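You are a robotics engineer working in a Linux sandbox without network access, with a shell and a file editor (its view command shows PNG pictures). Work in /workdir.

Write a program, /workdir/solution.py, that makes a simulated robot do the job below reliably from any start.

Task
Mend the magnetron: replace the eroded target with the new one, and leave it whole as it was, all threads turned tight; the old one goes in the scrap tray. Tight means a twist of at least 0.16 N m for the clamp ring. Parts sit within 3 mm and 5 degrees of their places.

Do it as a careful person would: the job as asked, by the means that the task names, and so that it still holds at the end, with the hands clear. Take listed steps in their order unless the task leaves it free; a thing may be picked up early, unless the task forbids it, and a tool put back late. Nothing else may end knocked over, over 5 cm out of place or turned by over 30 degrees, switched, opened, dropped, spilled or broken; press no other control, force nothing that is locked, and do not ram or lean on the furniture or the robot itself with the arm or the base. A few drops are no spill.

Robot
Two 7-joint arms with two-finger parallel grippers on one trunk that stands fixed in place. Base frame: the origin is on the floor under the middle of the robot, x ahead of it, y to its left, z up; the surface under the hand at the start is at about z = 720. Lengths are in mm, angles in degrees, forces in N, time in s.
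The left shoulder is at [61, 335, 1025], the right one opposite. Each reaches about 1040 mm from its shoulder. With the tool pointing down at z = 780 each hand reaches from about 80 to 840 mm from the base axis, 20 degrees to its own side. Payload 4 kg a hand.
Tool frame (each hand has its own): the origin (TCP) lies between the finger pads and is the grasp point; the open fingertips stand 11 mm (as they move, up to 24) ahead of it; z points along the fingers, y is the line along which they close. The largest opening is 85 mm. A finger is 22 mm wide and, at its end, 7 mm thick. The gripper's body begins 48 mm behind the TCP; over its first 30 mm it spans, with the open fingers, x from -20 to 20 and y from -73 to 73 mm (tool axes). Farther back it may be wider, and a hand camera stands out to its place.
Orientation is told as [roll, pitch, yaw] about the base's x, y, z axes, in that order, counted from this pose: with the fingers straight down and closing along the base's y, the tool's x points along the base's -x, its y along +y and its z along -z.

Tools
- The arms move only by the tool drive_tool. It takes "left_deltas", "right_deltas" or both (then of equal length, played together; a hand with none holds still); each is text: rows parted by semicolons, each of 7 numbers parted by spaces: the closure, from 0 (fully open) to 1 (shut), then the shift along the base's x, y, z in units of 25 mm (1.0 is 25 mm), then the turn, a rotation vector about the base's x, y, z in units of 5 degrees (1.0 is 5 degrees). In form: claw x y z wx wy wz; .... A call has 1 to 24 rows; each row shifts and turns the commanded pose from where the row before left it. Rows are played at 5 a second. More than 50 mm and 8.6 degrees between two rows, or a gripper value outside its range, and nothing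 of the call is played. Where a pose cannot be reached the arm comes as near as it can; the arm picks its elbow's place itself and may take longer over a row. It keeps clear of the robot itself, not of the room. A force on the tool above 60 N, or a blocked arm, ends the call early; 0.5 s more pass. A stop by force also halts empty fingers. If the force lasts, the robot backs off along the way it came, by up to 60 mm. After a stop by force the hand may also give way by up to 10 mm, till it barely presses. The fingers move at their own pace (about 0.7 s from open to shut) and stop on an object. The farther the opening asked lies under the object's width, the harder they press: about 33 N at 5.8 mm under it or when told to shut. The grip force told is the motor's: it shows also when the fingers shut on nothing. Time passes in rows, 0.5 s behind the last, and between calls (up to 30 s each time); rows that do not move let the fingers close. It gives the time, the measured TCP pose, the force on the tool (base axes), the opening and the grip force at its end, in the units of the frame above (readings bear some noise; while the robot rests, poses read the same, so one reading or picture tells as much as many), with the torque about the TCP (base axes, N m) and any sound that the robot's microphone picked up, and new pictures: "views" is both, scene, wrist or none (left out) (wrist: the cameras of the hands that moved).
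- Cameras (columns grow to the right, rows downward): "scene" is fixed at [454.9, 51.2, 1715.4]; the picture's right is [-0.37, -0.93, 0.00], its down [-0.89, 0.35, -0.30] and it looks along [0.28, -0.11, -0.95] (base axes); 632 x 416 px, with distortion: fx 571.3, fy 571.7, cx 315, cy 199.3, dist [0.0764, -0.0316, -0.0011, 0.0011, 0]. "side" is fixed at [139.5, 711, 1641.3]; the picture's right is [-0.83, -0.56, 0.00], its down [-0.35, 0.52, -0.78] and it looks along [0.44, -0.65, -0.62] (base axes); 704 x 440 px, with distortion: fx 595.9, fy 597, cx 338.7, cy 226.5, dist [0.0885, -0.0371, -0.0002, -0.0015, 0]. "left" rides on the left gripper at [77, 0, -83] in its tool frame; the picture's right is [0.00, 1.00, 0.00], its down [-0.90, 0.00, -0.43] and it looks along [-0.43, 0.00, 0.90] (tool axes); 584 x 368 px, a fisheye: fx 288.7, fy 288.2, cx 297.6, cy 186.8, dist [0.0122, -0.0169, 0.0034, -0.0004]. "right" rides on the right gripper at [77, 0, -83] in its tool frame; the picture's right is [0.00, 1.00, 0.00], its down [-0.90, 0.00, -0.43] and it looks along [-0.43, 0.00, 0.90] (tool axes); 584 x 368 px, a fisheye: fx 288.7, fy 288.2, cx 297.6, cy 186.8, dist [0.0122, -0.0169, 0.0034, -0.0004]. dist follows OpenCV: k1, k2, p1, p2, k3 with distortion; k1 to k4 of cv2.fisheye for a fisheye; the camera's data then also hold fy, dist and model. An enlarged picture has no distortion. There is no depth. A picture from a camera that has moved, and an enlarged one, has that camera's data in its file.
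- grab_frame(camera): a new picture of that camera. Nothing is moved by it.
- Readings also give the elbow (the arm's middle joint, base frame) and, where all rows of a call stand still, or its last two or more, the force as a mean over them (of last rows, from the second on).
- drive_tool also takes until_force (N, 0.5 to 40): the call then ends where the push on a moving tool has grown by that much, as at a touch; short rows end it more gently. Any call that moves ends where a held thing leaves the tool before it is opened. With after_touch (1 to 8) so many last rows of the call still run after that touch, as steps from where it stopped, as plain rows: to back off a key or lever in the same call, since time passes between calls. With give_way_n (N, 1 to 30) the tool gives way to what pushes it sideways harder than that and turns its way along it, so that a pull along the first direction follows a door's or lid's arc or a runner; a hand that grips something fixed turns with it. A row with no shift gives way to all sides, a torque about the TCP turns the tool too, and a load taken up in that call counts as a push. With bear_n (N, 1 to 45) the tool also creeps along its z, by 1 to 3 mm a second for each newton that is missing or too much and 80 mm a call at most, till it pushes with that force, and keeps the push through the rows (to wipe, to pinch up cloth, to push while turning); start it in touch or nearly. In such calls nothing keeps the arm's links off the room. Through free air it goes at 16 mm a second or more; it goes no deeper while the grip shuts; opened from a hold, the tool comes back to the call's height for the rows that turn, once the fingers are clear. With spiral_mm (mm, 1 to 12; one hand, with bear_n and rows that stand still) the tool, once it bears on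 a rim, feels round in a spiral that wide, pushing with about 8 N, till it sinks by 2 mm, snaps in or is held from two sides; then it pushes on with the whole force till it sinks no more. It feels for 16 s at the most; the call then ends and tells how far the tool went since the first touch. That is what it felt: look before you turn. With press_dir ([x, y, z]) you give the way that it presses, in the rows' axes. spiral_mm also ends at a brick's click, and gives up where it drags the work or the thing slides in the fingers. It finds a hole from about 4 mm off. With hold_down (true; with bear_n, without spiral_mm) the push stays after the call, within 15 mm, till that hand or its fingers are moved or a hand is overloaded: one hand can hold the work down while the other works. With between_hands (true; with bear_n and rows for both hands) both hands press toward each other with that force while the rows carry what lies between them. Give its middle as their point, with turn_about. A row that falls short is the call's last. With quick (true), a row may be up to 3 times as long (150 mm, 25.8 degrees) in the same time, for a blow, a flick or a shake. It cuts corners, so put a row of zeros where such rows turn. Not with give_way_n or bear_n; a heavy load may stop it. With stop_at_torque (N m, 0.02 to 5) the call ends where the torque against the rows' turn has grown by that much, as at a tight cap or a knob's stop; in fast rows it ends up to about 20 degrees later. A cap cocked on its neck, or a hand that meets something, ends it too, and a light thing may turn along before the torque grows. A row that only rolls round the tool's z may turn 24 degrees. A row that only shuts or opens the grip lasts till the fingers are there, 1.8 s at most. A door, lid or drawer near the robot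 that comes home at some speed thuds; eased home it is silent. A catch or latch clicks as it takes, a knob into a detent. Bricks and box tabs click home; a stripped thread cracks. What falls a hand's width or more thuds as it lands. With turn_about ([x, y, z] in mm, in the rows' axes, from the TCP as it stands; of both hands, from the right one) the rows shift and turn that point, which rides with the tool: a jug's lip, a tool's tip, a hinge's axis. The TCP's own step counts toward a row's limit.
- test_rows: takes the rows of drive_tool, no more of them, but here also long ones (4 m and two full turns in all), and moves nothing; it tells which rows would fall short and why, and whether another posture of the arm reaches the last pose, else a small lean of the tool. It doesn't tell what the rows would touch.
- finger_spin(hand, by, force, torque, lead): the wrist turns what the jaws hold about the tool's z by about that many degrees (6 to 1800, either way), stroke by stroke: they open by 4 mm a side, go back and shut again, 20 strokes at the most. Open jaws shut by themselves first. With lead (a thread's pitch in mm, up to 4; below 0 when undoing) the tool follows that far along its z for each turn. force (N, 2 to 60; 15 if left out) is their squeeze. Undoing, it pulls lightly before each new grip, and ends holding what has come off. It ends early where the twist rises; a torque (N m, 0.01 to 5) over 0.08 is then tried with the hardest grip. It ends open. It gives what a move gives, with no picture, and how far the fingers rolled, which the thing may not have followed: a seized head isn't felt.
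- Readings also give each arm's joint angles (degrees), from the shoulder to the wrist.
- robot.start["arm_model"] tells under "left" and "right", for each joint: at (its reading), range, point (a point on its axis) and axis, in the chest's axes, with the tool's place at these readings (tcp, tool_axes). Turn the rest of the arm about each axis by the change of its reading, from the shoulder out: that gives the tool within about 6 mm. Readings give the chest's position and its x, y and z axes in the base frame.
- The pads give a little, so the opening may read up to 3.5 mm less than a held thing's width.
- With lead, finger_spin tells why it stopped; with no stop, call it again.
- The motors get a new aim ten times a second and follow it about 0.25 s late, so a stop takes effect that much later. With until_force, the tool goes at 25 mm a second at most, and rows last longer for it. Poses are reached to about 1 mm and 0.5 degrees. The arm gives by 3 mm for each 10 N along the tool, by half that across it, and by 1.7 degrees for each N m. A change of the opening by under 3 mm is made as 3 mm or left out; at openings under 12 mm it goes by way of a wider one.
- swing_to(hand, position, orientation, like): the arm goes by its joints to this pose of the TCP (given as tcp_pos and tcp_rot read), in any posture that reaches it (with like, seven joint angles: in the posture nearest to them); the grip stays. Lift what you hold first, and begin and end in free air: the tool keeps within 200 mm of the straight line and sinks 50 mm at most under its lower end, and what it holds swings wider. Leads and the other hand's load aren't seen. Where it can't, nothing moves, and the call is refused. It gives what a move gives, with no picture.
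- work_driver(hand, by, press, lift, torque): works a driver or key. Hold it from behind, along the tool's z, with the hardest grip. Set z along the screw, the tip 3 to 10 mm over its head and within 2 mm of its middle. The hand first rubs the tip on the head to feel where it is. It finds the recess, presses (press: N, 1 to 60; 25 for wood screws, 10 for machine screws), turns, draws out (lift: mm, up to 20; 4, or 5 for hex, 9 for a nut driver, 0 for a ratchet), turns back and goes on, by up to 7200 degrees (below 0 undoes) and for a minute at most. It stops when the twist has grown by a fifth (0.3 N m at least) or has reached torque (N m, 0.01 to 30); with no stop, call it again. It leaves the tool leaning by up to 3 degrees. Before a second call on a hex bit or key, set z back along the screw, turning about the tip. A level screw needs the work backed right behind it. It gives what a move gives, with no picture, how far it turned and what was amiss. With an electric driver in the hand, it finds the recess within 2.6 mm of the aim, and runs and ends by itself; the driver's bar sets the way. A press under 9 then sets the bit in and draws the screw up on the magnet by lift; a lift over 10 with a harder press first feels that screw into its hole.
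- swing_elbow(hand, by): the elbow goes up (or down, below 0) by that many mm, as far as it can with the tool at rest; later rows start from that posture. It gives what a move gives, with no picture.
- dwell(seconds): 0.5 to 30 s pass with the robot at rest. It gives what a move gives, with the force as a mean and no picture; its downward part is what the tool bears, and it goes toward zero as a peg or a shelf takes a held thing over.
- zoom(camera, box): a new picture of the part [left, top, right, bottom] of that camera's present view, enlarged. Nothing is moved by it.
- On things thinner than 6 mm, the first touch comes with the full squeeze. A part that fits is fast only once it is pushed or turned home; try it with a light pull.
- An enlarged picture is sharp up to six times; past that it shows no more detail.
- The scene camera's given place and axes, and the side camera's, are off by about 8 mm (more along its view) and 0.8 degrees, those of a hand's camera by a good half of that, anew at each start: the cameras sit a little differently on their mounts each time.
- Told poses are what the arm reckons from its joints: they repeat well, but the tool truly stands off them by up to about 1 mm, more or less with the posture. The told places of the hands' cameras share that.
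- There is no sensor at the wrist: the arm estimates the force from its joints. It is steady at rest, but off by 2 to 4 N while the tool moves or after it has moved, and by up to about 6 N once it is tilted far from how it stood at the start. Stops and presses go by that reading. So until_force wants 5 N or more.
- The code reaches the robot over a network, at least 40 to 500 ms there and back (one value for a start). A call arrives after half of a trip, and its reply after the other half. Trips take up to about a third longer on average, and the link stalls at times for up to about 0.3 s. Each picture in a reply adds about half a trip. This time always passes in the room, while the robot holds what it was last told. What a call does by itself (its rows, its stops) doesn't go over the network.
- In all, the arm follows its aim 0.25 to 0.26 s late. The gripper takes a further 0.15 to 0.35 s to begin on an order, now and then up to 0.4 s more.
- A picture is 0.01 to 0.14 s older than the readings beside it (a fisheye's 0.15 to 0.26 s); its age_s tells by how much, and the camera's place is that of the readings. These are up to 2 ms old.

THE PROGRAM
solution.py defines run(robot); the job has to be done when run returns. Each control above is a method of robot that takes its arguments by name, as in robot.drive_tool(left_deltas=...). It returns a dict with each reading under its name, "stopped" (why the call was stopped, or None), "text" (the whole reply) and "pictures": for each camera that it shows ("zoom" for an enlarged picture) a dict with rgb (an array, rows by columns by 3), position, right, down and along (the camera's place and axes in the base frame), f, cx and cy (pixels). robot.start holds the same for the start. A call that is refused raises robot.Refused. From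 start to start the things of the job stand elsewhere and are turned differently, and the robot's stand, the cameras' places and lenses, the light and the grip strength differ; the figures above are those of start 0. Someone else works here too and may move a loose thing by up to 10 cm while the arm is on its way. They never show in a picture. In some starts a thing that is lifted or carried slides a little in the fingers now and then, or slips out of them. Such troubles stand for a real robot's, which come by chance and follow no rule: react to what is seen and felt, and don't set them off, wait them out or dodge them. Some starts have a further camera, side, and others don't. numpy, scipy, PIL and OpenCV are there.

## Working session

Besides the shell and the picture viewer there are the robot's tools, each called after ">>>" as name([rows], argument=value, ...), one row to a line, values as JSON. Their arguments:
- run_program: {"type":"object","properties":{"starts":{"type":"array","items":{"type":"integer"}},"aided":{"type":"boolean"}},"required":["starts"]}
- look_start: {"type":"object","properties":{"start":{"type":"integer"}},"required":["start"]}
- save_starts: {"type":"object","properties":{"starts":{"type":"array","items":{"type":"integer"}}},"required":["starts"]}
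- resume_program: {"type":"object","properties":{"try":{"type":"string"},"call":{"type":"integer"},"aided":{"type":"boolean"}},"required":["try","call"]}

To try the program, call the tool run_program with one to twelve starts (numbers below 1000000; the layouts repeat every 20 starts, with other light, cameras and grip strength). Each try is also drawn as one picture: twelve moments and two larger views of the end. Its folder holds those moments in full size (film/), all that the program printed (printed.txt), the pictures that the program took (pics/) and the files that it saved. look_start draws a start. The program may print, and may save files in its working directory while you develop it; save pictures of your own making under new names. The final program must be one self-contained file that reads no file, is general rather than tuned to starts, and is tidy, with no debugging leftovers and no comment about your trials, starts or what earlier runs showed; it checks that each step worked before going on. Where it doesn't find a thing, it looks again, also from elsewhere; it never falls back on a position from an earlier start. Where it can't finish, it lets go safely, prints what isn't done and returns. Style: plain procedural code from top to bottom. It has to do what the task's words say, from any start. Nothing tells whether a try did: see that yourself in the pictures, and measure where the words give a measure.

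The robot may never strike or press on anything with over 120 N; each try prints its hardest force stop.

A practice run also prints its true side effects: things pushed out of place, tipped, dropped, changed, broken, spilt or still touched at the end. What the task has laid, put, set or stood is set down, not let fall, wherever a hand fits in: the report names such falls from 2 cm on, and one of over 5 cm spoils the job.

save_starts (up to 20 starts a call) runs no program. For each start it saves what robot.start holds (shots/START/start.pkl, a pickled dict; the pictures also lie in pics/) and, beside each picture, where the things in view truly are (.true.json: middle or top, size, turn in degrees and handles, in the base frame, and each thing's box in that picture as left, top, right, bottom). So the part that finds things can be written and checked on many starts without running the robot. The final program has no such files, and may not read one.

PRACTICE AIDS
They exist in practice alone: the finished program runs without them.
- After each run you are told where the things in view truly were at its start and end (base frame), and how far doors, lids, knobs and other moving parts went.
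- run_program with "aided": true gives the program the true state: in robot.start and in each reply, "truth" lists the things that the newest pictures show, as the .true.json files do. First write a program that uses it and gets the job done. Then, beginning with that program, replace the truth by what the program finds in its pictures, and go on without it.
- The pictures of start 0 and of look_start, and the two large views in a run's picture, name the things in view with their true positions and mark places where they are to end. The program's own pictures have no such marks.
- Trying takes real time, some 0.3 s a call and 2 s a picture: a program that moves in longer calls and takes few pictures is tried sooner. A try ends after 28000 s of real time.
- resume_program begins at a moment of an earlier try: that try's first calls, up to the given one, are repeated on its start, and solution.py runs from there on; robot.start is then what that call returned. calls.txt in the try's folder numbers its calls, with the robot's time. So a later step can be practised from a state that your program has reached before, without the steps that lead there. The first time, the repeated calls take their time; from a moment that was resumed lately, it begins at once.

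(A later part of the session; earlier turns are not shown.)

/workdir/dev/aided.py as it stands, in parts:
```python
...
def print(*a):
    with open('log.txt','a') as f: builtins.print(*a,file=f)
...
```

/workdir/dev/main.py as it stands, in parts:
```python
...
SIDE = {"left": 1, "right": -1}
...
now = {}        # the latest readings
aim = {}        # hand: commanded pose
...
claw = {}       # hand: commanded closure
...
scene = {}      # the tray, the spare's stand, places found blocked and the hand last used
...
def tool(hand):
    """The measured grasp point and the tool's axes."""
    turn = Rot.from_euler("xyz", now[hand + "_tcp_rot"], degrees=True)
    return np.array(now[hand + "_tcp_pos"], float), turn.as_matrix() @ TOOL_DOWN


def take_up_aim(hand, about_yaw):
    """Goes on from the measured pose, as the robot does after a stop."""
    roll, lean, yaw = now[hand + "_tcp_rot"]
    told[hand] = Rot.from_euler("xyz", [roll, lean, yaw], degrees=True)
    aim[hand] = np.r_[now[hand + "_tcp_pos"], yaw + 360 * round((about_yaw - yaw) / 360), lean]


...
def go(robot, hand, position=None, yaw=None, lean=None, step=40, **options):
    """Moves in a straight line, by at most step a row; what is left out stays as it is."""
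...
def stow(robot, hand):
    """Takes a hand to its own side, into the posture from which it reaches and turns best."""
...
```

```bash
cd /workdir; cat dev/hooks.py dev/drops.py dev/build.sh dev/ov.py dev/L.sh dev/dsum.py dev/sum.py; ls runs | tail -30
```

```text
# ======== development hooks
import pickle, builtins, time, functools
np.set_printoptions(suppress=True, linewidth=200, precision=1, floatmode='fixed')
TRUE = {}; COUNT = [0]; DEPTH = [0]; SAVE = True
TNAME = {'chimney':'gun chimney','shield':'ground shield','ring':'clamp ring','old target':'eroded target','new target':'target'}
def log(*a):
    with open('log.txt', 'a') as f: builtins.print('%6.1f' % now.get('time', 0), '  ' * DEPTH[0] + ' '.join(str(x) for x in a), file=f)
def show(v):
    if isinstance(v, dict): return '{}'
    if isinstance(v, (float, np.floating)): return '%.2f' % v
    if isinstance(v, np.ndarray): return str(v) if v.ndim == 1 and abs(np.linalg.norm(v) - 1) > 1e-6 else 'T%.1f@%d' % (tilt_of(v), np.degrees(np.arctan2(v[1], v[0]))) if v.ndim == 1 else 'M'
    if isinstance(v, (tuple, list)): return '(' + ','.join(show(x) for x in v) + ')'
    return str(v) if isinstance(v, (str, int, bool, np.bool_, type(None))) else ''
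def traced(name, enter=False, extra=None):
    f = globals()[name]
    @functools.wraps(f)
    def g(*a, **k):
        if enter: log('>', name, *[show(x) for x in a])
        DEPTH[0] += enter; t0 = time.time()
        try: r = f(*a, **k)
        finally: DEPTH[0] -= enter
        if not enter or r is not None or extra: log(name, *([] if enter else [show(x) for x in a]), '->', show(r), extra(*a) if extra else '', '(%.0fs)' % (time.time() - t0) if time.time() - t0 > 3 and name in ('identify', 'likely_places') else '')
        return r
    globals()[name] = g
def vs(robot, hand, name, *a):
    t = TRUE.get(TNAME[name])
    return name in where and 'mid %s %s' % (middle_of(name), show(where[name][1])) + (' TRUE %s tilt %s' % (t['centre'], t['tilt']) if t else '')
def state(robot, hand, *a):
    return 'op %s F %s p %s r %s j7 %s' % (now[hand + '_opening'], now[hand + '_force'], now[hand + '_tcp_pos'], now[hand + '_tcp_rot'], now[hand + '_joint angles'][6])
_corrected = corrected
def corrected(hand, pic):
    p = _corrected(hand, pic); COUNT[0] += 1
    if SAVE:
        d = {k: v for k, v in p.items() if k != 'rgb'}; d['png'] = cv2.imencode('.jpg', p['rgb'][:, :, ::-1], [1, 97])[1]
        pickle.dump(dict(tag='t%d' % now['time'], hand=hand, pic=d, where=dict(where), scene=dict(scene), truth=list(TRUE.values()), now={k: v for k, v in now.items() if k.startswith(('left', 'right', 'time'))}), open('ds_%03d.pkl' % COUNT[0], 'wb'))
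    log('pic', COUNT[0]); return p
_play = play
def play(robot, hand, poses, **o):
    r = _play(robot, hand, poses, **o); e = np.linalg.norm(aim[hand][:3] - tool(hand)[0]); j = now[hand + '_joint angles']
    if r and 'as much as was asked' not in r or e > 5 or abs(j[6]) > 172 or 'spiral_mm' in o: log('!! play', hand, o, r, 'err %.1f' % e, 'aim', aim[hand], j)
    return r
class Spy:
    def __init__(s, r): s.r = r
    def __getattr__(s, n):
        f = getattr(s.r, n)
        if n in ('start', 'Refused'): return f
        def g(**k):
            r = f(**k)
            if n in ('zoom', 'grab_frame'): TRUE.clear(); TRUE.update({t['name']: t for t in r.get('truth') or []})
            if n == 'finger_spin': log('spin', r.get('fingers rolled'), r['stopped'])
            if 'sound' in r['text'] or 'heard' in r['text']: log('SOUND', [l for l in r['text'].split('\n') if 'sound' in l or 'heard' in l])
            return r
        return g
for n in ('put', 'remove_ring', 'tighten_ring', 'find_gun', 'find_tray'): traced(n, True)
traced('calibrate', True, lambda r, h: 'shift %s rot %s gun %s' % (mount_fix[h][1], np.round(Rot.from_matrix(mount_fix[h][0]).as_rotvec(degrees=True) * 10), gun_for[h]))
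traced('deliver', True, state)
for n in ('match_near', 'identify', 'likely_places', 'match_tray'): traced(n)
traced('stow', False, lambda r, h: now[h + '_joint angles'])
for n in ('glance', 'examine'): traced(n, False, vs)
for n in ('grasp', 'carry', 'lower'): traced(n, False, state)
_run = run
def run(robot):
    _run(Spy(robot)); log('END')

# ======== development: let parts fall on purpose
PLAN = {}; RNG = [None]; SALT = 0
_carry = carry
def carry(robot, hand, name, hold, place, yaw, lean, height):
    rng = RNG[0]; key = name, is_on_gun(name) or name == 'new target' and 'new' not in PLAN
    goal_gun = level_distance(place, where['cathode'][0]) < 5
    if not (is_on_gun(name) or goal_gun or name in DISCS) or PLAN.get((name, goal_gun), 0) >= 1 or height < TABLE + 40 or abs(aim[hand][4]) > 20:
        return _carry(robot, hand, name, hold, place, yaw, lean, height)
    PLAN[name, goal_gun] = PLAN.get((name, goal_gun), 0) + 1
    lifted = point_for(name, hold, at_height(place, height), *aim[hand][3:])
    go(robot, hand, at_height(aim[hand], max(lifted[2], aim[hand][2])), step=5, until_force=25)
    end = point_for(name, hold, at_height(place, height), yaw, 0); start = aim[hand][:3]
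    t = rng.uniform(0, 1); tilt = rng.choice([0, 0, 12, 25, 40]) * rng.choice([-1, 1])
    go(robot, hand, start + t * (end - start) + UP * abs(tilt) / 3, None, aim[hand][4] + tilt, step=15)
    follow(hand, name, hold)
    if is_held(hand, name):
        claw[hand] = 0
        go(robot, hand, aim[hand][:3] + 8 * unit(end - start), step=3)
        go(robot, hand, aim[hand][:3] + UP * 30, None, 0, step=15)
        set_fingers(robot, hand, 0)
    log('DROP', name, 'to gun' if goal_gun else 'off', 't %.2f tilt %d' % (t, tilt), middle_of(name))
    now['stopped'] = 'the held thing left the tool'
    return False
_run2 = run
def run(robot):
    PLAN.clear(); RNG[0] = np.random.default_rng(int(abs(np.sum(robot.start['left_tcp_pos'])) * 10) + SALT)
    _run2(robot)
#!/bin/sh
cd /workdir; cat dev/main.py dev/hooks.py "$@" > solution.py; python3 -c "import ast;ast.parse(open('solution.py').read())"
"""ov.py cols size RUN:n[:name] ...  -> pics/m.png ; overlay of where[name] from next pkl"""
import sys,pickle,cv2,numpy as np,importlib.util,glob
sys.path.insert(0,'/workdir/dev'); import main as M
def load(run,n):
    d=pickle.load(open(glob.glob('/workdir/runs/%s/**/ds_%03d.pkl'%(run,n),recursive=True)[0],'rb'))
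    p=d['pic']; p['rgb']=cv2.imdecode(p['png'],1)[:,:,::-1].copy(); return d
def tile(p,size,draw=(),text=''):
    im=p['rgb'][:,:,::-1]; s=size/max(im.shape[:2]); im=cv2.resize(im,None,fx=s,fy=s,interpolation=cv2.INTER_AREA if s<1 else cv2.INTER_CUBIC)
    for sh,foot,axis,col in draw:
        for u in M.visible_outline(p,sh,foot,axis,2.5)[1]: cv2.circle(im,tuple(int(round((v+.5)*s-.5)) for v in u),1,col,-1)
    o=np.zeros((size,size,3),np.uint8); o[:im.shape[0],:im.shape[1]]=im; cv2.putText(o,text,(3,14),0,.45,(0,255,255),1); return o
def sheet(T,cols):
    T=T+[T[0]*0]*(-len(T)%cols); cv2.imwrite('/workdir/pics/m.png',np.vstack([np.hstack(T[i:i+cols]) for i in range(0,len(T),cols)]))
if __name__=='__main__':
    T=[]
    for a in sys.argv[3:]:
        run,ns,*name=a.split(':')
        for n in ns.split(','):
            d=load(run,int(n)); dr=[]
            if name:
                w=load(run,int(n)+1)['where'][name[0].replace('_',' ')]; dr=[(M.shape_of(name[0].replace('_',' ')),*w,(0,255,0))]
            T.append(tile(d['pic'],int(sys.argv[2]),dr,run[-7:]+' '+n))
    sheet(T,int(sys.argv[1]))
#!/bin/sh
# L.sh RUN t0 t1 [width]
awk -v a=$2 -v b=$3 '$1+0>=a && $1+0<=b' /workdir/runs/$1/log.txt | grep -v "match_near" | sed 's/  */ /g; s/((\[0.0 0.0.*) [0-9] ->/.. ->/; s/\.0 / /g; s/\.0\]/]/g; s/\.0,/,/g; s/(\[[^]]*\],T[^)]*) \[/[/' | cut -c1-${4:-210}
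import sys,glob,re,os
for d in sorted(glob.glob('/workdir/runs/%s*'%sys.argv[1])):
    if not os.path.exists(d+'/log.txt'): continue
    L=open(d+'/log.txt').read().split('\n')
    print('==',os.path.basename(d),L[-2][:12],open(d+'/printed.txt').read()[:70].replace('\n','|') if os.path.exists(d+'/printed.txt') else '')
    cur=None
    for l in L:
        t=l[:6].strip()
        if 'DROP' in l or 'left the tool' in l:
            if cur: print(cur)
            cur='  '+re.sub(' +',' ',l)[:46].split('[')[0].replace('DROP ','')+':'; first=True
        elif cur:
            m=re.search(r'(glance|examine|grasp) .*-> (True|False)',l)
            if m:
                k={'glance':'l','examine':'e','grasp':'g'}[m.group(1)]; cur+=k.upper() if m.group(2)=='True' else k
                tr=re.search(r'mid \[([^\]]*)\] T([\d.]+).*TRUE \[([^\]]*)\] tilt (\d+)',l)
                if tr and m.group(2)=='True':
                    a=[float(x) for x in tr.group(1).split()]; b=[float(x) for x in tr.group(3).split(',')]; e=sum((x-y)**2 for x,y in zip(a,b))**.5
                    if first: cur+='(%d,%d,%d T%s)'%(*b,tr.group(4)); first=False
                    if e>3.5: cur+='{err%d}'%e
            if 'likely_places' in l: cur+='W'
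            if '> deliver' in l: cur+='>'+('t' if 'turning' in l else 'D')
            if 'put ->' in l or 'END' in l: print(cur,t); cur=None
import sys,glob,re,os
for d in sorted(glob.glob('/workdir/runs/%s*'%sys.argv[1])):
    if not os.path.exists(d+'/log.txt'): continue
    L=open(d+'/log.txt').read().split('\n')
    print('==',os.path.basename(d),L[-2][:12],open(d+'/printed.txt').read()[:150].replace('\n','|') if os.path.exists(d+'/printed.txt') else '')
    for l in L:
        if ('!! play' in l and 'aim [ 380.0' not in l) or '-> False' in l or 'spin' in l or 'SOUND' in l and len(sys.argv)>2: print('   ',re.sub(' +',' ',l)[:230])
011_start7
011_start8
011_start9
012_start6
014_start0
014_start6
015_start20
016_start20
016_start21
017_start22
017_start23
017_start24
017_start25
017_start26
017_start27
017_start28
017_start29
017_start30
018_start22
018_start23
018_start29
018_start30
018_start31
018_start32
019_start33
019_start34
019_start35
019_start36
019_start37
019_start38
```

```bash
cd /workdir; python3 dev/dsum.py 019; for s in 33 34 35 36 37 38; do echo == $s; grep -n "!! play" runs/019_start$s/log.txt | sed 's/  */ /g' | cut -c1-260 | head -12; done
```

```text
== 019_start33  740.1 END Stopped: the new target is out of reach. Not done: fit the new target 
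   82.4 chimney off t 0.35 tilt -12 :leWEG>tlEG>tlE(379,60,746 T85)G>tL 220.9
   245.2 shield off t 0.04 tilt 25 :leWeWE(347,65,749 T0)G>DL 392.3
   482.5 ring off t 0.63 tilt 0 :lE(525,98,730 T0) 500.5
   523.8 old target off t 0.67 tilt 12 :lE(592,179,739 T90)glEG>tlEG>tLG>DL 670.3
   697.5 new target to gun t 0.54 tilt 25 :lE(586,-40,724 T0) 740.1
== 019_start34  567.6 END Stopped: the chimney is not to be seen. Not done: take off the chimney
   113.7 chimney off t 0.08 tilt 12 :leWeeWeWeeeeWWeeWeeWeeWeWeeWee 567.6
== 019_start35 1777.3 END The magnetron has its new target and is whole again; the eroded one is
   98.2 chimney off t 0.87 tilt -25 :lE(463,105,746 T85)G>tlEG>tL 193.3
   222.9 shield off t 0.24 tilt -40 :leWeeWE(297,-43,749 T0)G>DL 413.4
   511.1 ring off t 0.96 tilt -12 :lE(445,-43,730 T0) 528.9
   556.5 old target off t 0.11 tilt 12 :leWE(522,166,724 T180)G>DL 636.6
   667.1 new target to gun t 0.15 tilt -40 :lE(550,-89,737 T49)G>tlEG>tLG>DL 812.0
   841.5 ring to gun t 0.13 tilt -25 :leWE(564,-30,730 T180)G>tlEG>tlEG>tLG>DL 1040.4
  1238.5 shield to gun t 0.69 tilt 40 :leWeeeWE(398,171,750 T90)G>tlEG>tLG>DL 1495.3
  1538.9 chimney to gun t 0.45 tilt 40 :leWeWEG>tlE(290,40,737 T180)G>tlEG>tLG>DL 1773.3
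== 019_start36 1524.1 END Stopped: the shield is not to be seen. Not done: put back the ground s
   103.2 chimney off t 0.50 tilt 0 :leWeeWE(403,160,737 T180)G>tlEG>tlEG>tL 300.0
   327.1 shield off t 0.77 tilt -25 :lE(462,125,749 T0)G>DL 384.0
   472.3 ring off t 0.06 tilt 0 :leWE(458,61,730 T180)G>tlEG>tlEG>tL 633.7
   657.5 old target off t 0.30 tilt 0 :lE(529,179,724 T0)G>DL 704.9
   735.4 new target to gun t 0.98 tilt -40 :leWE(660,87,724 T0)G>DL 799.5
   828.2 ring to gun t 0.78 tilt 0 :leWE(496,-10,730 T0)G>DL 903.4
  1031.5 shield to gun t 0.61 tilt 0 :leWeWeWeeWeeWWeWeWeeWeWe 1524.1
== 019_start37 1132.6 END Stopped: the shield is not to be seen. Not done: take off the ground s
   92.4 chimney off t 0.87 tilt -40 :lE(420,27,746 T85)G>t
   130.9 !! play left {} stopped in row 23 (left:leWWeeeeWE(257,-5,737 T180)G>tlEG>tlEG>tL 436.2
   464.5 shield off t 0.48 tilt 40 :lE(479,-11,757 T71)G>tlEglEglE
   649.9 !! play right {} stopped in row 1 (righ:gleWWWeWeeeWWeWeWeWeeWeWe 1132.6
== 019_start38  701.5 END Stopped: the shield is not to be seen. Not done: take off the ground s
   82.5 chimney off t 0.71 tilt 0 :lE(506,138,737 T0)G>D
   110.1 !! play left {'until_force': 25} stoppe:leWE(470,161,737 T0)G>DL 167.4
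   191.2 shield off t 0.86 tilt -25 :leWeeWeeWWeWeWeeWeWeWeWeWe 701.5
== 33
219: 692.0 !! play left {} None err 25.5 aim [595.3 -18.6 826.9 0.0 25.0] [29.7, 82.3, -50.1, 3.9, 39.4, 109.7, 144.8]
220: 693.8 !! play left {} None err 25.5 aim [595.7 -10.6 826.9 0.0 25.0] [26.4, 80.1, -50.6, 12.0, 38.7, 106.3, 142.3]
221: 695.6 !! play left {} None err 24.8 aim [595.7 -10.6 856.9 0.0 0.0] [16.0, 60.6, -51.4, 62.1, 51.2, 71.9, 116.7]
222: 697.5 !! play left {} None err 25.3 aim [595.7 -10.6 856.9 0.0 0.0] [16.0, 60.6, -51.4, 62.0, 51.2, 71.9, 116.7]
224: 701.9 !! play left {} None err 25.3 aim [595.7 -10.6 856.9 0.0 0.0] [16.0, 60.6, -51.4, 62.0, 51.2, 71.9, 116.7]
225: 703.1 !! play left {} None err 25.5 aim [595.7 -10.6 901.9 0.0 0.0] [16.5, 57.8, -52.4, 58.6, 49.0, 76.8, 119.1]
228: 706.2 !! play left {} None err 24.9 aim [590.1 -43.8 885.0 90.0 0.0] [31.7, 65.2, -34.4, 33.2, 35.8, 92.1, 40.1]
229: 707.1 !! play left {} None err 25.1 aim [590.1 -43.8 885.0 90.0 0.0] [31.7, 65.1, -34.5, 33.4, 35.8, 92.0, 40.2]
230: 710.6 !! play left {} None err 26.1 aim [ 420.0 430.0 1050.0 30.0 0.0] [-75.3, 17.8, -82.1, 101.8, 22.8, 70.5, 138.0]
232: 714.3 !! play left {} None err 25.9 aim [590.1 -43.8 885.0 90.0 0.0] [31.4, 64.8, -34.7, 34.5, 35.9, 91.2, 39.6]
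233: 715.2 !! play left {} None err 25.5 aim [590.1 -43.8 885.0 90.0 0.0] [31.5, 64.8, -34.6, 34.2, 35.9, 91.4, 39.6]
== 34
27: 56.6 !! play left {} None err 2.4 aim [ 420.0 430.0 1050.0 30.0 0.0] [14.8, 9.8, 36.1, 96.8, -6.0, 75.0, 172.8]
== 35
205: 756.4 !! play left {} None err 29.4 aim [ 331.0 -237.1 779.9 30.2 -40.0] [74.2, 72.7, -16.5, 49.6, 52.9, 83.1, 49.5]
207: 757.6 !! play left {} None err 114.3 aim [ 331.0 -237.1 870.0 30.2 -40.0] [74.2, 72.8, -16.5, 49.6, 52.9, 83.2, 49.6]
208: 760.1 !! play left {} None err 114.2 aim [ 359.9 -220.3 870.0 0.0 0.0] [42.4, 66.5, -41.7, 62.8, 42.1, 64.6, 97.3]
209: 761.9 !! play left {} stopped in row 4 (left hand): the force on the tool passed its limit at 69 N (the readings are from after the stop); the commanded pose is now the measured one err 0.0 aim [ 376.7 -218.3 740.7 -0.3 -0.1] [43.7, 68.3, -40.6, 61.0, 42.
328:1233.7 !! play left {} None err 5.3 aim [527.6 53.9 859.5 0.0 40.0] [18.7, 75.6, -24.7, 23.1, 4.1, 118.0, 148.0]
329:1236.3 !! play left {} None err 5.8 aim [527.6 53.9 889.5 0.0 0.0] [18.2, 40.8, -22.1, 80.1, 15.9, 61.7, 137.2]
330:1238.5 !! play left {} None err 5.8 aim [527.6 53.9 889.5 0.0 0.0] [18.2, 40.8, -22.2, 80.1, 15.9, 61.7, 137.2]
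332:1243.6 !! play left {} None err 5.8 aim [527.6 53.9 889.5 0.0 0.0] [18.2, 40.8, -22.2, 80.1, 15.9, 61.7, 137.2]
333:1245.3 !! play left {} None err 5.4 aim [527.6 53.9 934.5 0.0 0.0] [18.2, 38.2, -23.0, 76.0, 15.2, 68.4, 137.8]
336:1248.7 !! play left {} None err 6.1 aim [539.9 50.7 885.0 90.0 0.0] [30.8, 40.7, 0.2, 77.4, 0.3, 62.0, 59.1]
== 36
== 37
47: 130.9 !! play left {} stopped in row 23 (left hand): the held thing left the tool; the commanded pose is now the measured one err 0.0 aim [358.7 28.6 843.4 147.7 1.7] [42.5, 29.9, -4.0, 109.1, 3.9, 39.4, -16.7]
140: 396.9 !! play left {} None err 12.5 aim [ 326.3 -202.2 844.3 30.8 -40.0] [-90.1, -60.0, -153.9, 62.2, 14.7, 72.1, 69.2]
142: 399.1 !! play left {'until_force': 8} None err 84.5 aim [ 326.3 -202.2 760.8 30.8 -40.0] [-90.1, -59.9, -153.9, 62.2, 14.7, 72.1, 69.2]
143: 401.6 !! play left {'until_force': 6} None err 102.3 aim [ 326.3 -202.2 742.8 30.8 -40.0] [-90.0, -59.9, -153.9, 62.2, 14.7, 72.1, 69.2]
145: 406.6 !! play left {'until_force': 25} None err 100.6 aim [ 326.3 -202.2 844.3 30.8 -40.0] [-90.2, -53.3, -152.7, 56.5, 15.4, 82.5, 74.9]
146: 411.6 !! play left {} None err 101.4 aim [356.3 107.8 844.3 30.8 -40.0] [-85.2, -21.5, -139.4, 120.4, 34.0, 46.5, 68.0]
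174: 532.9 !! play left {} None err 1.7 aim [ 420.0 430.0 1050.0 30.0 0.0] [-174.8, -11.4, -150.2, 94.5, -5.8, 76.0, 175.7]
180: 564.8 !! play right {'until_force': 10} None err 34.6 aim [ 278.8 -323.5 755.9 -160.9 0.1] [-46.8, 62.8, -86.2, 145.2, 76.4, 66.0, -75.0]
181: 567.1 !! play right {} None err 46.2 aim [ 278.8 -323.5 755.9 -160.9 0.1] [-47.9, 61.0, -88.3, 144.5, 73.5, 66.0, -73.4]
182: 570.2 !! play right {} None err 47.0 aim [ 278.8 -323.5 755.9 -160.9 0.1] [-47.9, 60.6, -88.3, 144.5, 73.4, 65.8, -73.4]
183: 571.6 !! play right {} None err 34.8 aim [ 278.7 -323.5 800.9 -160.9 0.1] [-51.6, 56.5, -94.8, 141.8, 64.4, 67.5, -67.1]
186: 574.4 !! play right {} None err 34.6 aim [ 278.9 -322.2 885.0 -90.0 0.0] [-50.3, 65.4, -121.5, 133.3, 51.0, 93.7, -1.0]
== 38
49: 110.1 !! play left {'until_force': 25} stopped in row 13 (left hand): the held thing left the tool; the commanded pose is now the measured one err 0.0 aim [506.5 137.9 813.1 80.0 -0.2] [6.9, 42.9, -26.4, 95.8, 24.7, 47.1, 55.8]
```

```bash
cd /workdir; ls runs/019_start35 | grep -v ds_ | head; head -c 1500 runs/019_start35/calls.txt; echo; sh dev/L.sh 019_start35 700 775 250
```

```text
calls.txt
film
film.png
log.txt
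pics
printed.txt
solution.py
1 1.6 s drive_tool
2 5.1 s drive_tool
3 10.5 s swing_to
4 13.8 s drive_tool
5 15.0 s drive_tool
6 16.4 s dwell
7 16.9 s grab_frame
8 18.8 s dwell
9 19.3 s zoom
10 22.0 s drive_tool
11 23.1 s drive_tool
12 24.6 s dwell
13 25.1 s zoom
14 28.1 s drive_tool
15 29.6 s dwell
16 30.0 s zoom
17 33.3 s drive_tool
18 34.8 s dwell
19 35.2 s zoom
20 38.6 s drive_tool
21 40.1 s dwell
22 40.5 s zoom
23 47.3 s drive_tool
24 50.6 s drive_tool
25 52.1 s dwell
26 52.5 s grab_frame
27 54.3 s drive_tool
28 55.8 s dwell
29 56.2 s grab_frame
30 59.6 s dwell
31 60.1 s zoom
32 64.2 s drive_tool
33 65.4 s drive_tool
34 66.8 s dwell
35 67.3 s zoom
36 69.7 s drive_tool
37 71.1 s dwell
38 71.6 s zoom
39 75.0 s drive_tool
40 76.2 s drive_tool
41 77.7 s dwell
42 78.1 s zoom
43 80.1 s drive_tool
44 81.3 s drive_tool
45 82.8 s dwell
46 86.0 s drive_tool
47 88.2 s drive_tool
48 90.0 s drive_tool
49 92.7 s drive_tool
50 94.3 s drive_tool
51 96.2 s drive_tool
52 98.2 s drive_tool
53 101.1 s dwell
54 103.1 s drive_tool
55 104.7 s drive_tool
56 108.0 s drive_tool
57 109.2 s drive_tool
58 110.6 s dwell
59 111.1 s zoom
60 113.6 s drive_tool
61 115.0 s dwell
62 115.5 s zoom
63 121.3 s drive_tool
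64 123.0 s drive_tool
65 124.5 s dwell
66 127.6 s drive_tool
67 130.0 s drive_tool
68 134.8 s drive_tool
69 137.7 s drive_tool
70 139.2 s dwell
71 144.3 s drive_tool
72 146.7 s drive_tool
73 148.2 s drive_tool
74 149.9 s drive_tool
75 152.2 s drive_tool
76 153.7 s dwell
77 154.2 s zoom
78 156.7 s drive_tool
79 158.1 s dwell
 707.6 carry left new target [ 359.8 -219.7 720] 28.31 0 793.10 -> True op 37.7 F [1.4, 1, -2] p [360.9, -218.7, 822.1] r [-0.1, -0.1, 28.7] j7 83 
 715.9 lower left new target [ 359.8 -219.7 720] -> -1.61 op 37.7 F [1.5, 0.2, 0.5] p [360.3, -218.8, 747.6] r [-0.1, -0.1, 28.2] j7 83.3 
 719.5 deliver -> True op 50.5 F [1.7, 1.3, -1.6] p [359.9, -218, 792.2] r [-0.1, -0.1, 28.2] j7 83.5 
 719.5 glance left new target -> False mid [ 359.4 -219.3 737.4] T89.9@28 TRUE [550, -89, 737] tilt 49 
 723.8 pic 54
 728.1 pic 55
 728.1 identify ({},{}) new target [ 359.4 -219.3 737.4] -> (0.61,[ 357.8 -221.4 737.3],T89.6@29) 
 728.1 examine left new target [ 359.4 -219.3 737.4] -> True mid [ 361.3 -219.4 737.3] T89.6@29 TRUE [361, -221, 739] tilt 90 
 741.6 grasp left new target 29.68 49.63 -> True op 37.7 F [4.4, 3, -1.5] p [379.6, -209.1, 742] r [0.4, 49.6, 29.9] j7 103 
 741.6 > deliver left new target turning place 29.68 -40
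 747.5 carry left new target [ 359.8 -219.7 720] 29.68 -40 745.00 -> True op 37.7 F [0.2, 0.4, -1.5] p [356, -222.2, 770.3] r [0.1, -39.9, 30] j7 50.4 
 753.3 lower left new target [ 359.8 -219.7 720] -> 0.32 op 37.7 F [-0.6, 0.4, 0.6] p [356, -222.5, 745.4] r [-0.1, -40, 30.2] j7 49.2 
 756.4 !! play left {} None err 29.4 aim [ 331 -237.1 779.9 30.2 -40] [74.2, 72.7, -16.5, 49.6, 52.9, 83.1, 49.5]
 756.4 deliver -> True op 49.6 F [1.3, -0.4, -2.4] p [347, -227, 757.4] r [-0.1, -40, 30.2] j7 49.5 
 757.6 !! play left {} None err 114.3 aim [ 331 -237.1 870 30.2 -40] [74.2, 72.8, -16.5, 49.6, 52.9, 83.2, 49.6]
 760.1 !! play left {} None err 114.2 aim [ 359.9 -220.3 870 0 0] [42.4, 66.5, -41.7, 62.8, 42.1, 64.6, 97.3]
 761.9 !! play left {} stopped in row 4 (left hand): the force on the tool passed its limit at 69 N (the readings are from after the stop); the commanded pose is now the measured one err 0 aim [ 376.7 -218.3 740.7 -0.3 -0.1] [43.7, 68.3, -40.6, 61, 4
 769.3 stow left -> None [-56.6, 15.8, -52.5, 94.7, 12.8, 75.9, 152.2] 
```

```bash
cd /workdir; sh dev/L.sh 019_start33 680 745 250; grep -rhi "fell short\|fall short\|falls short\|short of" runs/*/*.txt | sed 's/  */ /g' | cut -c1-400 | sort | uniq | head
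```

```text
 687.1 grasp left new target 0.00 0 -> True op 38.2 F [2.3, -0.3, -1] p [589.4, -109.7, 769.4] r [-0.2, 0.2, 0.2] j7 123.8 
 687.1 > deliver left new target gun 0.00
 692 !! play left {} None err 25.5 aim [595.3 -18.6 826.9 0 25] [29.7, 82.3, -50.1, 3.9, 39.4, 109.7, 144.8]
 693.8 !! play left {} None err 25.5 aim [595.7 -10.6 826.9 0 25] [26.4, 80.1, -50.6, 12, 38.7, 106.3, 142.3]
 695.6 !! play left {} None err 24.8 aim [595.7 -10.6 856.9 0 0] [16, 60.6, -51.4, 62.1, 51.2, 71.9, 116.7]
 697.5 !! play left {} None err 25.3 aim [595.7 -10.6 856.9 0 0] [16, 60.6, -51.4, 62, 51.2, 71.9, 116.7]
 697.5 DROP new target to gun t 0.54 tilt 25 [586.1 -43.8 803.5]
 701.9 !! play left {} None err 25.3 aim [595.7 -10.6 856.9 0 0] [16, 60.6, -51.4, 62, 51.2, 71.9, 116.7]
 703.1 !! play left {} None err 25.5 aim [595.7 -10.6 901.9 0 0] [16.5, 57.8, -52.4, 58.6, 49, 76.8, 119.1]
 703.1 deliver -> False op 49.7 F [1.4, 0.4, -1] p [591.9, -35.6, 899] r [-0.3, -7.2, 0] j7 119.1 
 703.1 glance left new target -> False mid [590.1 -43.8 740] T90.0@0 TRUE [590, -110, 748] tilt 0 
 706.2 !! play left {} None err 24.9 aim [590.1 -43.8 885 90 0] [31.7, 65.2, -34.4, 33.2, 35.8, 92.1, 40.1]
 707.1 !! play left {} None err 25.1 aim [590.1 -43.8 885 90 0] [31.7, 65.1, -34.5, 33.4, 35.8, 92, 40.2]
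 710.6 !! play left {} None err 26.1 aim [ 420 430 1050 30 0] [-75.3, 17.8, -82.1, 101.8, 22.8, 70.5, 138]
 710.6 stow left -> None [-75.3, 17.8, -82.1, 101.8, 22.8, 70.5, 138] 
 714.3 !! play left {} None err 25.9 aim [590.1 -43.8 885 90 0] [31.4, 64.8, -34.7, 34.5, 35.9, 91.2, 39.6]
 715.2 !! play left {} None err 25.5 aim [590.1 -43.8 885 90 0] [31.5, 64.8, -34.6, 34.2, 35.9, 91.4, 39.6]
 716.3 pic 58
 724.1 stow left -> None [-75.3, 17.4, -77.2, 100.1, 21.4, 70.4, 143.4] 
 729.6 pic 59
 729.6 identify ({},{}) new target [590.1 -43.8 740] -> (0.62,[585.9 -39.3 719.7],T1.0@-144) 
 729.6 examine left new target [590.1 -43.8 740] -> True mid [585.8 -39.5 724] T0.0@-141 TRUE [586, -40, 724] tilt 0 
 740.1 stow left -> None [-74.9, 18.1, -77.7, 99.7, 22.3, 71.1, 142.3] 
 740.1 END
{'stopped': None, 'text': 'right hand would fall short: row 2, 3, 4 (row 2: joint 4 at its end (1 is at the shoulder); short by 10.0 mm and 0.0 degrees; no clear posture reaches the last pose from here; it does with the tool turned by [30.0, 0.0, 0.0] degrees about the base axes)', 'right hand would fall short': 'row 2, 3, 4 (row 2: joint 4 at its end (1 is at the shoulder); short by 10.0 mm and 0
{'stopped': None, 'text': 'right hand would fall short: row 3, 4 (row 3: joint 7 at its end (1 is at the shoulder); short by 0.0 mm and 30.0 degrees; another posture of the arm reaches the last pose)', 'right hand would fall short': 'row 3, 4 (row 3: joint 7 at its end (1 is at the shoulder); short by 0.0 mm and 30.0 degrees; another posture of the arm reaches the last pose)', 'pictures': {}}
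```

```bash
cd /workdir; cat > dev/x_short.py <<'EOF'

def run(robot):
    now.update(robot.start)
    scene.update(hand=None, stand=[], blocked=[])
    for hand in SIDE:
        take_up_aim(hand, 0); claw[hand] = 0
        stow(robot, hand)
    def rep(tag):
        p, ax = tool('left')
        print(tag, 'err', np.round(aim['left'][:3] - p, 1), 'rot', now['left_tcp_rot'], [k for k in now if not k.startswith(('left_', 'right_', 'chest'))], [l for l in now['text'].split('\n') if not l.startswith(('left_', 'right_', 'chest', 'time'))])
    go(robot, 'left', [700, 100, 900], 0, 0); rep('a')
    for x in (725, 735, 745, 755, 775):
        for k in list(now):
            if not k.startswith(('left_', 'right_')): now.pop(k)
        go(robot, 'left', [x, 100, 900], 0, 0); rep('x%d' % x)
        go(robot, 'left', [700, 100, 900], 0, 0); rep('back')
    take_up_aim('left', 0)
    go(robot, 'left', [450, 100, 900], 0, 0); rep('b')
    go(robot, 'left', yaw=-70); rep('yaw')
    go(robot, 'left', yaw=0); rep('back')
    r = robot.test_rows(left_deltas='0 -4 -13 -5 0 0 6;0 0 0 0 4 -7 0; 0 -2 -1 2 0 0 0')
    print(r)
    r = robot.test_rows(left_deltas='0 0 1 0 0 0 6')
    print(r)
EOF
cat dev/main.py dev/x_short.py > solution.py
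```

```text
(no output)
```

>>> run_program(starts=[0], aided=true)

```text
start 0: the program ran to its end; ended at 41 s after 19 calls; force stops 0; side effects: none; picture: runs/020_start0/film.png
truly, at the start (base frame, mm): target middle [590.0, -210.0, 748.0], turned -90.0 degrees; ground shield middle [600.0, -40.0, 775.0], turned -90.0 degrees; gun chimney middle [600.0, -40.0, 815.0], turned -90.0 degrees; clamp ring middle [600.0, -40.0, 784.0], turned -90.0 degrees; eroded target middle [600.0, -40.0, 786.0], turned -90.0 degrees; scrap top [746.0, -127.0, 724.0], turned -90.0 degrees; coated wafer middle [555.0, -450.0, 755.0], turned 0.0 degrees; dummy wafer middle [585.0, -450.0, 755.0], turned 0.0 degrees; baffle disc middle [615.0, -450.0, 755.0], turned 0.0 degrees; thumb nut middle [555.0, 310.0, 726.0], turned -90.0 degrees; coated wafer middle [645.0, -450.0, 755.0], turned 0.0 degrees; coated wafer middle [675.0, -450.0, 755.0], turned 0.0 degrees; thumb nut middle [555.0, 375.0, 726.0], turned -90.0 degrees
truly, at the end (base frame, mm): target middle [590.0, -210.0, 748.0], turned -90.0 degrees; ground shield middle [600.0, -40.0, 775.0], turned -90.0 degrees; gun chimney middle [600.0, -40.0, 815.0], turned -90.0 degrees; clamp ring middle [600.0, -40.0, 784.0], turned -90.0 degrees; eroded target middle [600.0, -40.0, 786.0], turned -90.0 degrees; scrap top [746.0, -127.0, 724.0], turned -90.0 degrees; thumb nut middle [555.0, 310.0, 726.0], turned -90.0 degrees; coated wafer middle [555.0, -450.0, 755.0], turned 0.0 degrees; dummy wafer middle [585.0, -450.0, 755.0], turned 0.0 degrees; thumb nut middle [555.0, 375.0, 726.0], turned -90.0 degrees; water cap middle [640.0, 340.0, 731.0], turned -90.0 degrees; baffle disc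 middle [615.0, -450.0, 755.0], turned 0.0 degrees; coated wafer middle [645.0, -450.0, 755.0], turned 0.0 degrees; coated wafer middle [675.0, -450.0, 755.0], turned 0.0 degrees; ceramic insulator middle [555.0, 445.0, 729.0], turned -90.0 degrees; scrap tray middle [746.0, -127.0, 732.0], turned -90.0 degrees
lt': 0, 'foot_top_z': [720.0, 738.0]}, {'name': 'scrap tray', 'centre': [746.0, -127.0, 732.0], 'size': [130.0, 100.0, 25.0], 'yaw': -90.0, 'tilt': 0, 'foot_top_z': [720.0, 745.0]}], 'pictures': {}}
{'stopped': None, 'text': 'every row is in reach', 'every row is in reach': '', 'truth': [{'name': 'target', 'centre': [590.0, -210.0, 748.0], 'size': [38.0, 38.0, 8.0], 'yaw': -90.0, 'tilt': 0, 'foot_top_z': [744.0, 752.0]}, {'name': 'ground shield', 'centre': [600.0, -40.0, 775.0], 'size': [59.0, 59.0, 58.0], 'yaw': -90.0, 'tilt': 0, 'foot_top_z': [746.0, 804.0]}, {'name': 'gun chimney', 'centre': [600.0, -40.0, 815.0], 'size': [56.0, 56.0, 34.0], 'yaw': -90.0, 'tilt': 0, 'foot_top_z': [798.0, 832.0]}, {'name': 'clamp ring', 'centre': [600.0, -40.0, 784.0], 'size': [50.0, 50.0, 19.0], 'yaw': -90.0, 'tilt': 0, 'foot_top_z': [774.0, 793.0]}, {'name': 'eroded target', 'centre': [600.0, -40.0, 786.0], 'size': [38.0, 38.0, 8.0], 'yaw': -90.0, 'tilt': 0, 'foot_top_z': [782.0, 790.0]}, {'name': 'scrap', 'top': [746.0, -127.0, 724.0], 'size': [124.0, 94.0], 'yaw': -90.0}, {'name': 'thumb nut', 'centre': [555.0, 310.0, 726.0], 'size': [25.0, 25.0, 13.0], 'yaw': -90.0, 'tilt': 0, 'foot_top_z': [720.0, 733.0]}, {'name': 'coated wafer', 'centre': [555.0, -450.0, 755.0], 'size': [1.0, 51.0, 51.0], 'yaw': 0.0, 'tilt': 0, 'foot_top_z': [730.0, 780.0]}, {'name': 'dummy wafer', 'centre': [585.0, -450.0, 755.0], 'size': [1.0, 51.0, 51.0], 'yaw': 0.0, 'tilt': 0, 'foot_top_z': [730.0, 780.0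]}, {'name': 'thumb nut', 'centre': [555.0, 375.0, 726.0], 'size': [25.0, 25.0, 13.0], 'yaw': -90.0, 'tilt': 0, 'foot_top_z': [720.0, 733.0]}, {'name': 'water cap', 'centre': [640.0, 340.0, 731.0], 'size': [18.0, 18.0, 22.0], 'yaw': -90.0, 'tilt': 0, 'foot_top_z': [720.0, 742.0]}, {'name': 'baffle disc', 'centre': [615.0, -450.0, 755.0], 'size': [3.0, 51.0, 51.0], 'yaw': 0.0, 'tilt': 0, 'foot_top_z': [730.0, 780.0]}, {'name': 'coated wafer', 'centre': [645.0, -450.0, 755.0], 'size': [1.0, 51.0, 51.0], 'yaw': 0.0, 'tilt': 0, 'foot_top_z': [730.0, 780.0]}, {'name': 'coated wafer', 'centre': [675.0, -450.0, 755.0], 'size': [1.0, 51.0, 51.0], 'yaw': 0.0, 'tilt': 0, 'foot_top_z': [730.0, 780.0]}, {'name': 'ceramic insulator', 'centre': [555.0, 445.0, 729.0], 'size': [16.0, 16.0, 18.0], 'yaw': -90.0, 'tilt': 0, 'foot_top_z': [720.0, 738.0]}, {'name': 'scrap tray', 'centre': [746.0, -127.0, 732.0], 'size': [130.0, 100.0, 25.0], 'yaw': -90.0, 'tilt': 0, 'foot_top_z': [720.0, 745.0]}], 'pictures': {}}
```

```bash
cd /workdir; cut -c1-420 runs/020_start0/printed.txt | sed "s/'truth.*//" 
```

```text
a err [-0.1 -0.5 -0.6] rot [-0.3, 0.0, 0.0] ['stopped', 'text', 'time', 
x725 err [ 0.2 -1.  -0.2] rot [-0.3, 0.1, 0.0] ['stopped', 'text', 'time', "left joints allow a turn about the tool's z of", 
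back err [0.6 0.3 0.6] rot [-0.2, -0.1, 0.1] ['stopped', 'text', 'time', "left joints allow a turn about the tool's z of", 
x735 err [0.6 0.7 0.6] rot [-0.3, -0.2, 0.1] ['stopped', 'text', 'time', "left joints allow a turn about the tool's z of", 
back err [ 0.4  0.5 -0.2] rot [-0.2, -0.3, 0.1] ['stopped', 'text', 'time', "left joints allow a turn about the tool's z of", 
x745 err [10.2 -0.5 -0.1] rot [-0.2, -0.2, 0.1] ['stopped', 'text', 'time', 'left hand out of reach, approached as far as the arm can', "left joints allow a turn about the tool's z of", 
back err [ 9.6 -0.5 -0.8] rot [-0.2, -0.2, 0.1] ['stopped', 'text', 'time', 'left hand out of reach, approached as far as the arm can', "left joints allow a turn about the tool's z of", 
x755 err [19.1 -0.3  0.6] rot [-0.3, -0.3, 0.1] ['stopped', 'text', 'time', 'left hand out of reach, approached as far as the arm can', "left joints allow a turn about the tool's z of", 
back err [18.8 -0.6  0.1] rot [-0.3, -0.5, 0.1] ['stopped', 'text', 'time', 'left hand out of reach, approached as far as the arm can', "left joints allow a turn about the tool's z of", 
x775 err [37.1 -1.6  1.2] rot [-0.2, -0.7, 0.1] ['stopped', 'text', 'time', 'left hand out of reach, approached as far as the arm can', "left joints allow a turn about the tool's z of", 
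back err [37.5  0.1  0.9] rot [-0.2, -0.8, 0.1] ['stopped', 'text', 'time', 'left hand out of reach, approached as far as the arm can', "left joints allow a turn about the tool's z of", 
b err [ 0.  -1.7  0.8] rot [-0.1, -0.3, 0.2] ['stopped', 'text', 'time', 'left hand out of reach, approached as far as the arm can', "left joints allow a turn about the tool's z of", 
yaw err [-0.5 -0.5  0.8] rot [-0.2, 0.0, -70.2] ['stopped', 'text', 'time', 'left hand out of reach, approached as far as the arm can', "left joints allow a turn about the tool's z of", 
back err [-0.5 -0.5  0.6] rot [-0.1, -0.2, 0.0] ['stopped', 'text', 'time', 'left hand out of reach, approached as far as the arm can', "left joints allow a turn about the tool's z of", 
{'stopped': None, 'text': 'left hand would fall short: row 3 (row 3: the arm would meet the other arm; short by 75.0 mm and 0.0 degrees; no clear posture reaches the last pose from here; it does with the tool turned by [-12.0, 5.0, -7.0] degrees about the base axes)', 'left hand would fall short': 'row 3 (row 3: the arm would meet the other arm; short by 75.0 mm and 0.0 degrees; no clear posture reaches the last pose
{'stopped': None, 'text': 'every row is in reach', 'every row is in reach': '', 
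```

```bash
cd /workdir; sh dev/L.sh 019_start36 1031 1200 200 | grep -v "^ *[0-9.]* stow" | head -70
```

```text
1031.5 DROP shield to gun t 0.61 tilt 0 [500.6 112.7 831.9]
1037.3 deliver -> False op 71.9 F [0.3, -0.7, -0.5] p [507.8, 112.3, 920.9] r [0.2, 0, -0.1] j7 131.1 
1037.3 glance left shield -> False mid [529.8 112.7 740] T90.0@0 TRUE [421, 119, 749] tilt 0 
1042.7 pic 77
1046.4 pic 78
1046.4 identify ({},{}) shield [529.8 112.7 740] -> (0.13,[505.9 111.8 846.8],T179.3@160) (14s)
1046.4 examine left shield [529.8 112.7 740] -> False mid [529.8 112.7 740] T90.0@0 TRUE [316, 284, 750] tilt 90 
1063.7 pic 79
1063.7 likely_places {} {} .. -> ([557.8 104.6 749.2],[461.8 302.6 749.6],[ 488.8 -201.4 749.6],[464.8 341.6 749.6],[482.8 437.6 749.6],[527.8 -36.4 749.2],[ 488.8 -114.4 749.6],[500.8 362.6 749.6]) (
1068.8 pic 80
1068.8 identify ({}) shield [461.8 302.6 749.6] -> (0.34,[468.5 304.8 747.4],T80.3@-3) (3s)
1073.4 pic 81
1073.4 identify ({}) shield [ 488.8 -201.4 749.6] -> (0.52,[ 519.5 -197.3 754.7],T90.5@-179) 
1078.1 pic 82
1078.1 identify ({}) shield [482.8 437.6 749.6] -> (0.27,[509.5 417.6 773.4],T90.6@-179) 
1082.5 pic 83
1082.5 identify ({}) shield [527.8 -36.4 749.2] -> (0.22,[525.3 -29.4 738.4],T0.2@-3) (4s)
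1092.1 pic 84
1096 pic 85
1096 identify ({},{}) shield [ 490.3 -197.5 754.5] -> (0.22,[ 480.6 -246.8 772.2],T87.3@90) (7s)
1096 examine left shield [ 490.3 -197.5 754.5] -> False mid [529.8 112.7 740] T90.0@0 TRUE [316, 284, 750] tilt 90 
1108.2 pic 86
1108.2 likely_places {} {} .. -> ([313.5 70.5 773.2],[307.5 271.5 749.6],[541.5 106.5 773.2],[451.5 304.5 749.2],[469.5 349.5 749.6],[472.5 457.5 749.6],[ 532.5 -289.5 749.2],[ 487.5 -199.5 749.6]) (4
1113.7 pic 87
1113.7 identify ({}) shield [307.5 271.5 749.6] -> (0.53,[285.7 277.8 750.1],T89.7@11) (3s)
1118.1 pic 88
1118.1 identify ({}) shield [451.5 304.5 749.2] -> (0.25,[453.3 274.3 742.9],T71.9@94) 
1121.8 pic 89
1121.8 identify ({}) shield [472.5 457.5 749.6] -> (0.21,[463.7 451.4 774.1],T125.5@-68) 
1125.1 pic 90
1125.1 identify ({}) shield [ 532.5 -289.5 749.2] -> (0.34,[ 487 -268.6 779.6],T73.9@21) 
1132.7 pic 91
1136.3 pic 92
1136.3 identify ({},{}) shield [314.3 283.7 750.2] -> (0.44,[287.7 277.6 748],T88.2@11) (6s)
1136.3 examine left shield [314.3 283.7 750.2] -> False mid [529.8 112.7 740] T90.0@0 TRUE [316, 284, 750] tilt 90 
1147 pic 93
1147 likely_places {} {} .. -> ([549.8 98 749.2],[567.8 47 749.6],[489.8 431 749.6],[495.8 371 749.6],[492.8 317 749.6],[486.8 653 749.6],[489.8 242 749.6],[489.8 731 749.6]) (3s)
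1151.8 pic 94
1151.8 identify ({}) shield [567.8 47 749.6] -> (0.25,[558.7 78.4 756.9],T95.1@-76) 
1156.2 pic 95
1156.2 identify ({}) shield [489.8 431 749.6] -> (0.39,[521.2 431 776.2],T87.0@-179) 
1160.2 pic 96
1160.2 identify ({}) shield [495.8 371 749.6] -> (0.43,[464.6 345.7 744.6],T86.9@87) 
1164 pic 97
1164 identify ({}) shield [492.8 317 749.6] -> (0.33,[498.6 341.7 766.3],T73.8@-93) 
1170.9 pic 98
1174.3 pic 99
1174.3 identify ({},{}) shield [466.1 374.8 746.2] -> (0.20,[499.9 354.1 772.6],T89.0@177) (6s)
1174.3 examine left shield [466.1 374.8 746.2] -> False mid [529.8 112.7 740] T90.0@0 TRUE [316, 284, 750] tilt 90 
1185.4 pic 100
1188.8 pic 101
1188.8 identify ({},{}) shield [492 430.8 777.8] -> (0.21,[484.2 459.9 759.4],T92.0@-89) (6s)
1188.8 examine left shield [492 430.8 777.8] -> False mid [529.8 112.7 740] T90.0@0 TRUE [316, 284, 750] tilt 90 
```

```bash
cd /workdir; grep -E "identify|examine|pic " runs/019_start37/log.txt | awk '$1>470 && $1<720' | sed 's/  */ /g; s/\.0 / /g' | cut -c1-170; python3 dev/ov.py 3 480 019_start36:86,87,91,92,81,96
```

```text
 475.8 pic 49
 479.6 pic 50
 479.6 identify ({},{}) shield [507.7 10.1 740.0] -> (0.52,[451.6 -11.5 747.4],T70.4@0) (14s)
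 479.6 examine left shield [507.7 10.1 740.0] -> True mid [479.2 -11 757.2] T70.4@0 TRUE [479.0, -11.0, 757.0] tilt 71 
 543.4 pic 51
 547.1 pic 52
 547.1 identify ({},{}) shield [ 278.9 -320.6 752.8] -> (0.52,[ 251.2 -331.8 749.0],T89.9@19) (9s)
 547.1 examine right shield [ 278.9 -320.6 752.8] -> True mid [ 278.9 -322.2 749.0] T89.9@19 TRUE [279.0, -321.0, 750.0] tilt 90 
 584.8 pic 53
 588.4 pic 54
 588.4 identify ({},{}) shield [ 278.9 -322.2 749.0] -> (0.53,[ 251.7 -332.3 748.9],T89.8@19) (8s)
 588.4 examine right shield [ 278.9 -322.2 749.0] -> True mid [ 279.3 -322.6 748.9] T89.8@19 TRUE [279.0, -321.0, 750.0] tilt 90 
 626.1 pic 55
 629.8 pic 56
 629.8 identify ({},{}) shield [ 279.3 -322.6 748.9] -> (0.52,[ 251.8 -332.5 748.4],T89.8@19) (8s)
 629.8 examine right shield [ 279.3 -322.6 748.9] -> True mid [ 279.4 -322.9 748.6] T89.8@19 TRUE [279.0, -322.0, 750.0] tilt 90 
 657.4 pic 57
 661 pic 58
 661 identify ({},{}) shield [ 279.4 -322.9 748.6] -> (0.44,[ 255.7 -337.1 747.8],T88.7@19) (8s)
 661 examine right shield [ 279.4 -322.9 748.6] -> False mid [ 279.4 -322.9 748.6] T89.8@19 TRUE [281.0, -328.0, 750.0] tilt 90 
 672.4 pic 59
 678.2 pic 60
 678.2 identify ({}) shield [355.1 86 749.6] -> (0.17,[345.1 52.1 744.3],T1.0@74) (4s)
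 683.3 pic 61
 683.3 identify ({}) shield [ 280.1 -331 749.6] -> (0.32,[ 250 -326.4 758.7],T91.8@18) (4s)
 688.5 pic 62
 688.5 identify ({}) shield [565.1 23 749.2] -> (0.16,[534.6 0.2 768.2],T36.6@-122) (7s)
 696.4 pic 63
 696.4 identify ({}) shield [343.1 41 749.2] -> (0.16,[345.7 53.7 744.4],T0.5@-114) (3s)
 703.2 pic 64
 709 pic 65
 709 identify ({}) shield [350.9 76.8 749.2] -> (0.16,[346.1 55.7 745.6],T0.6@-146) (3s)
 714 pic 66
 714 identify ({}) shield [566.9 22.8 749.2] -> (0.16,[571.2 27.1 718.2],T2.6@22) (6s)
```

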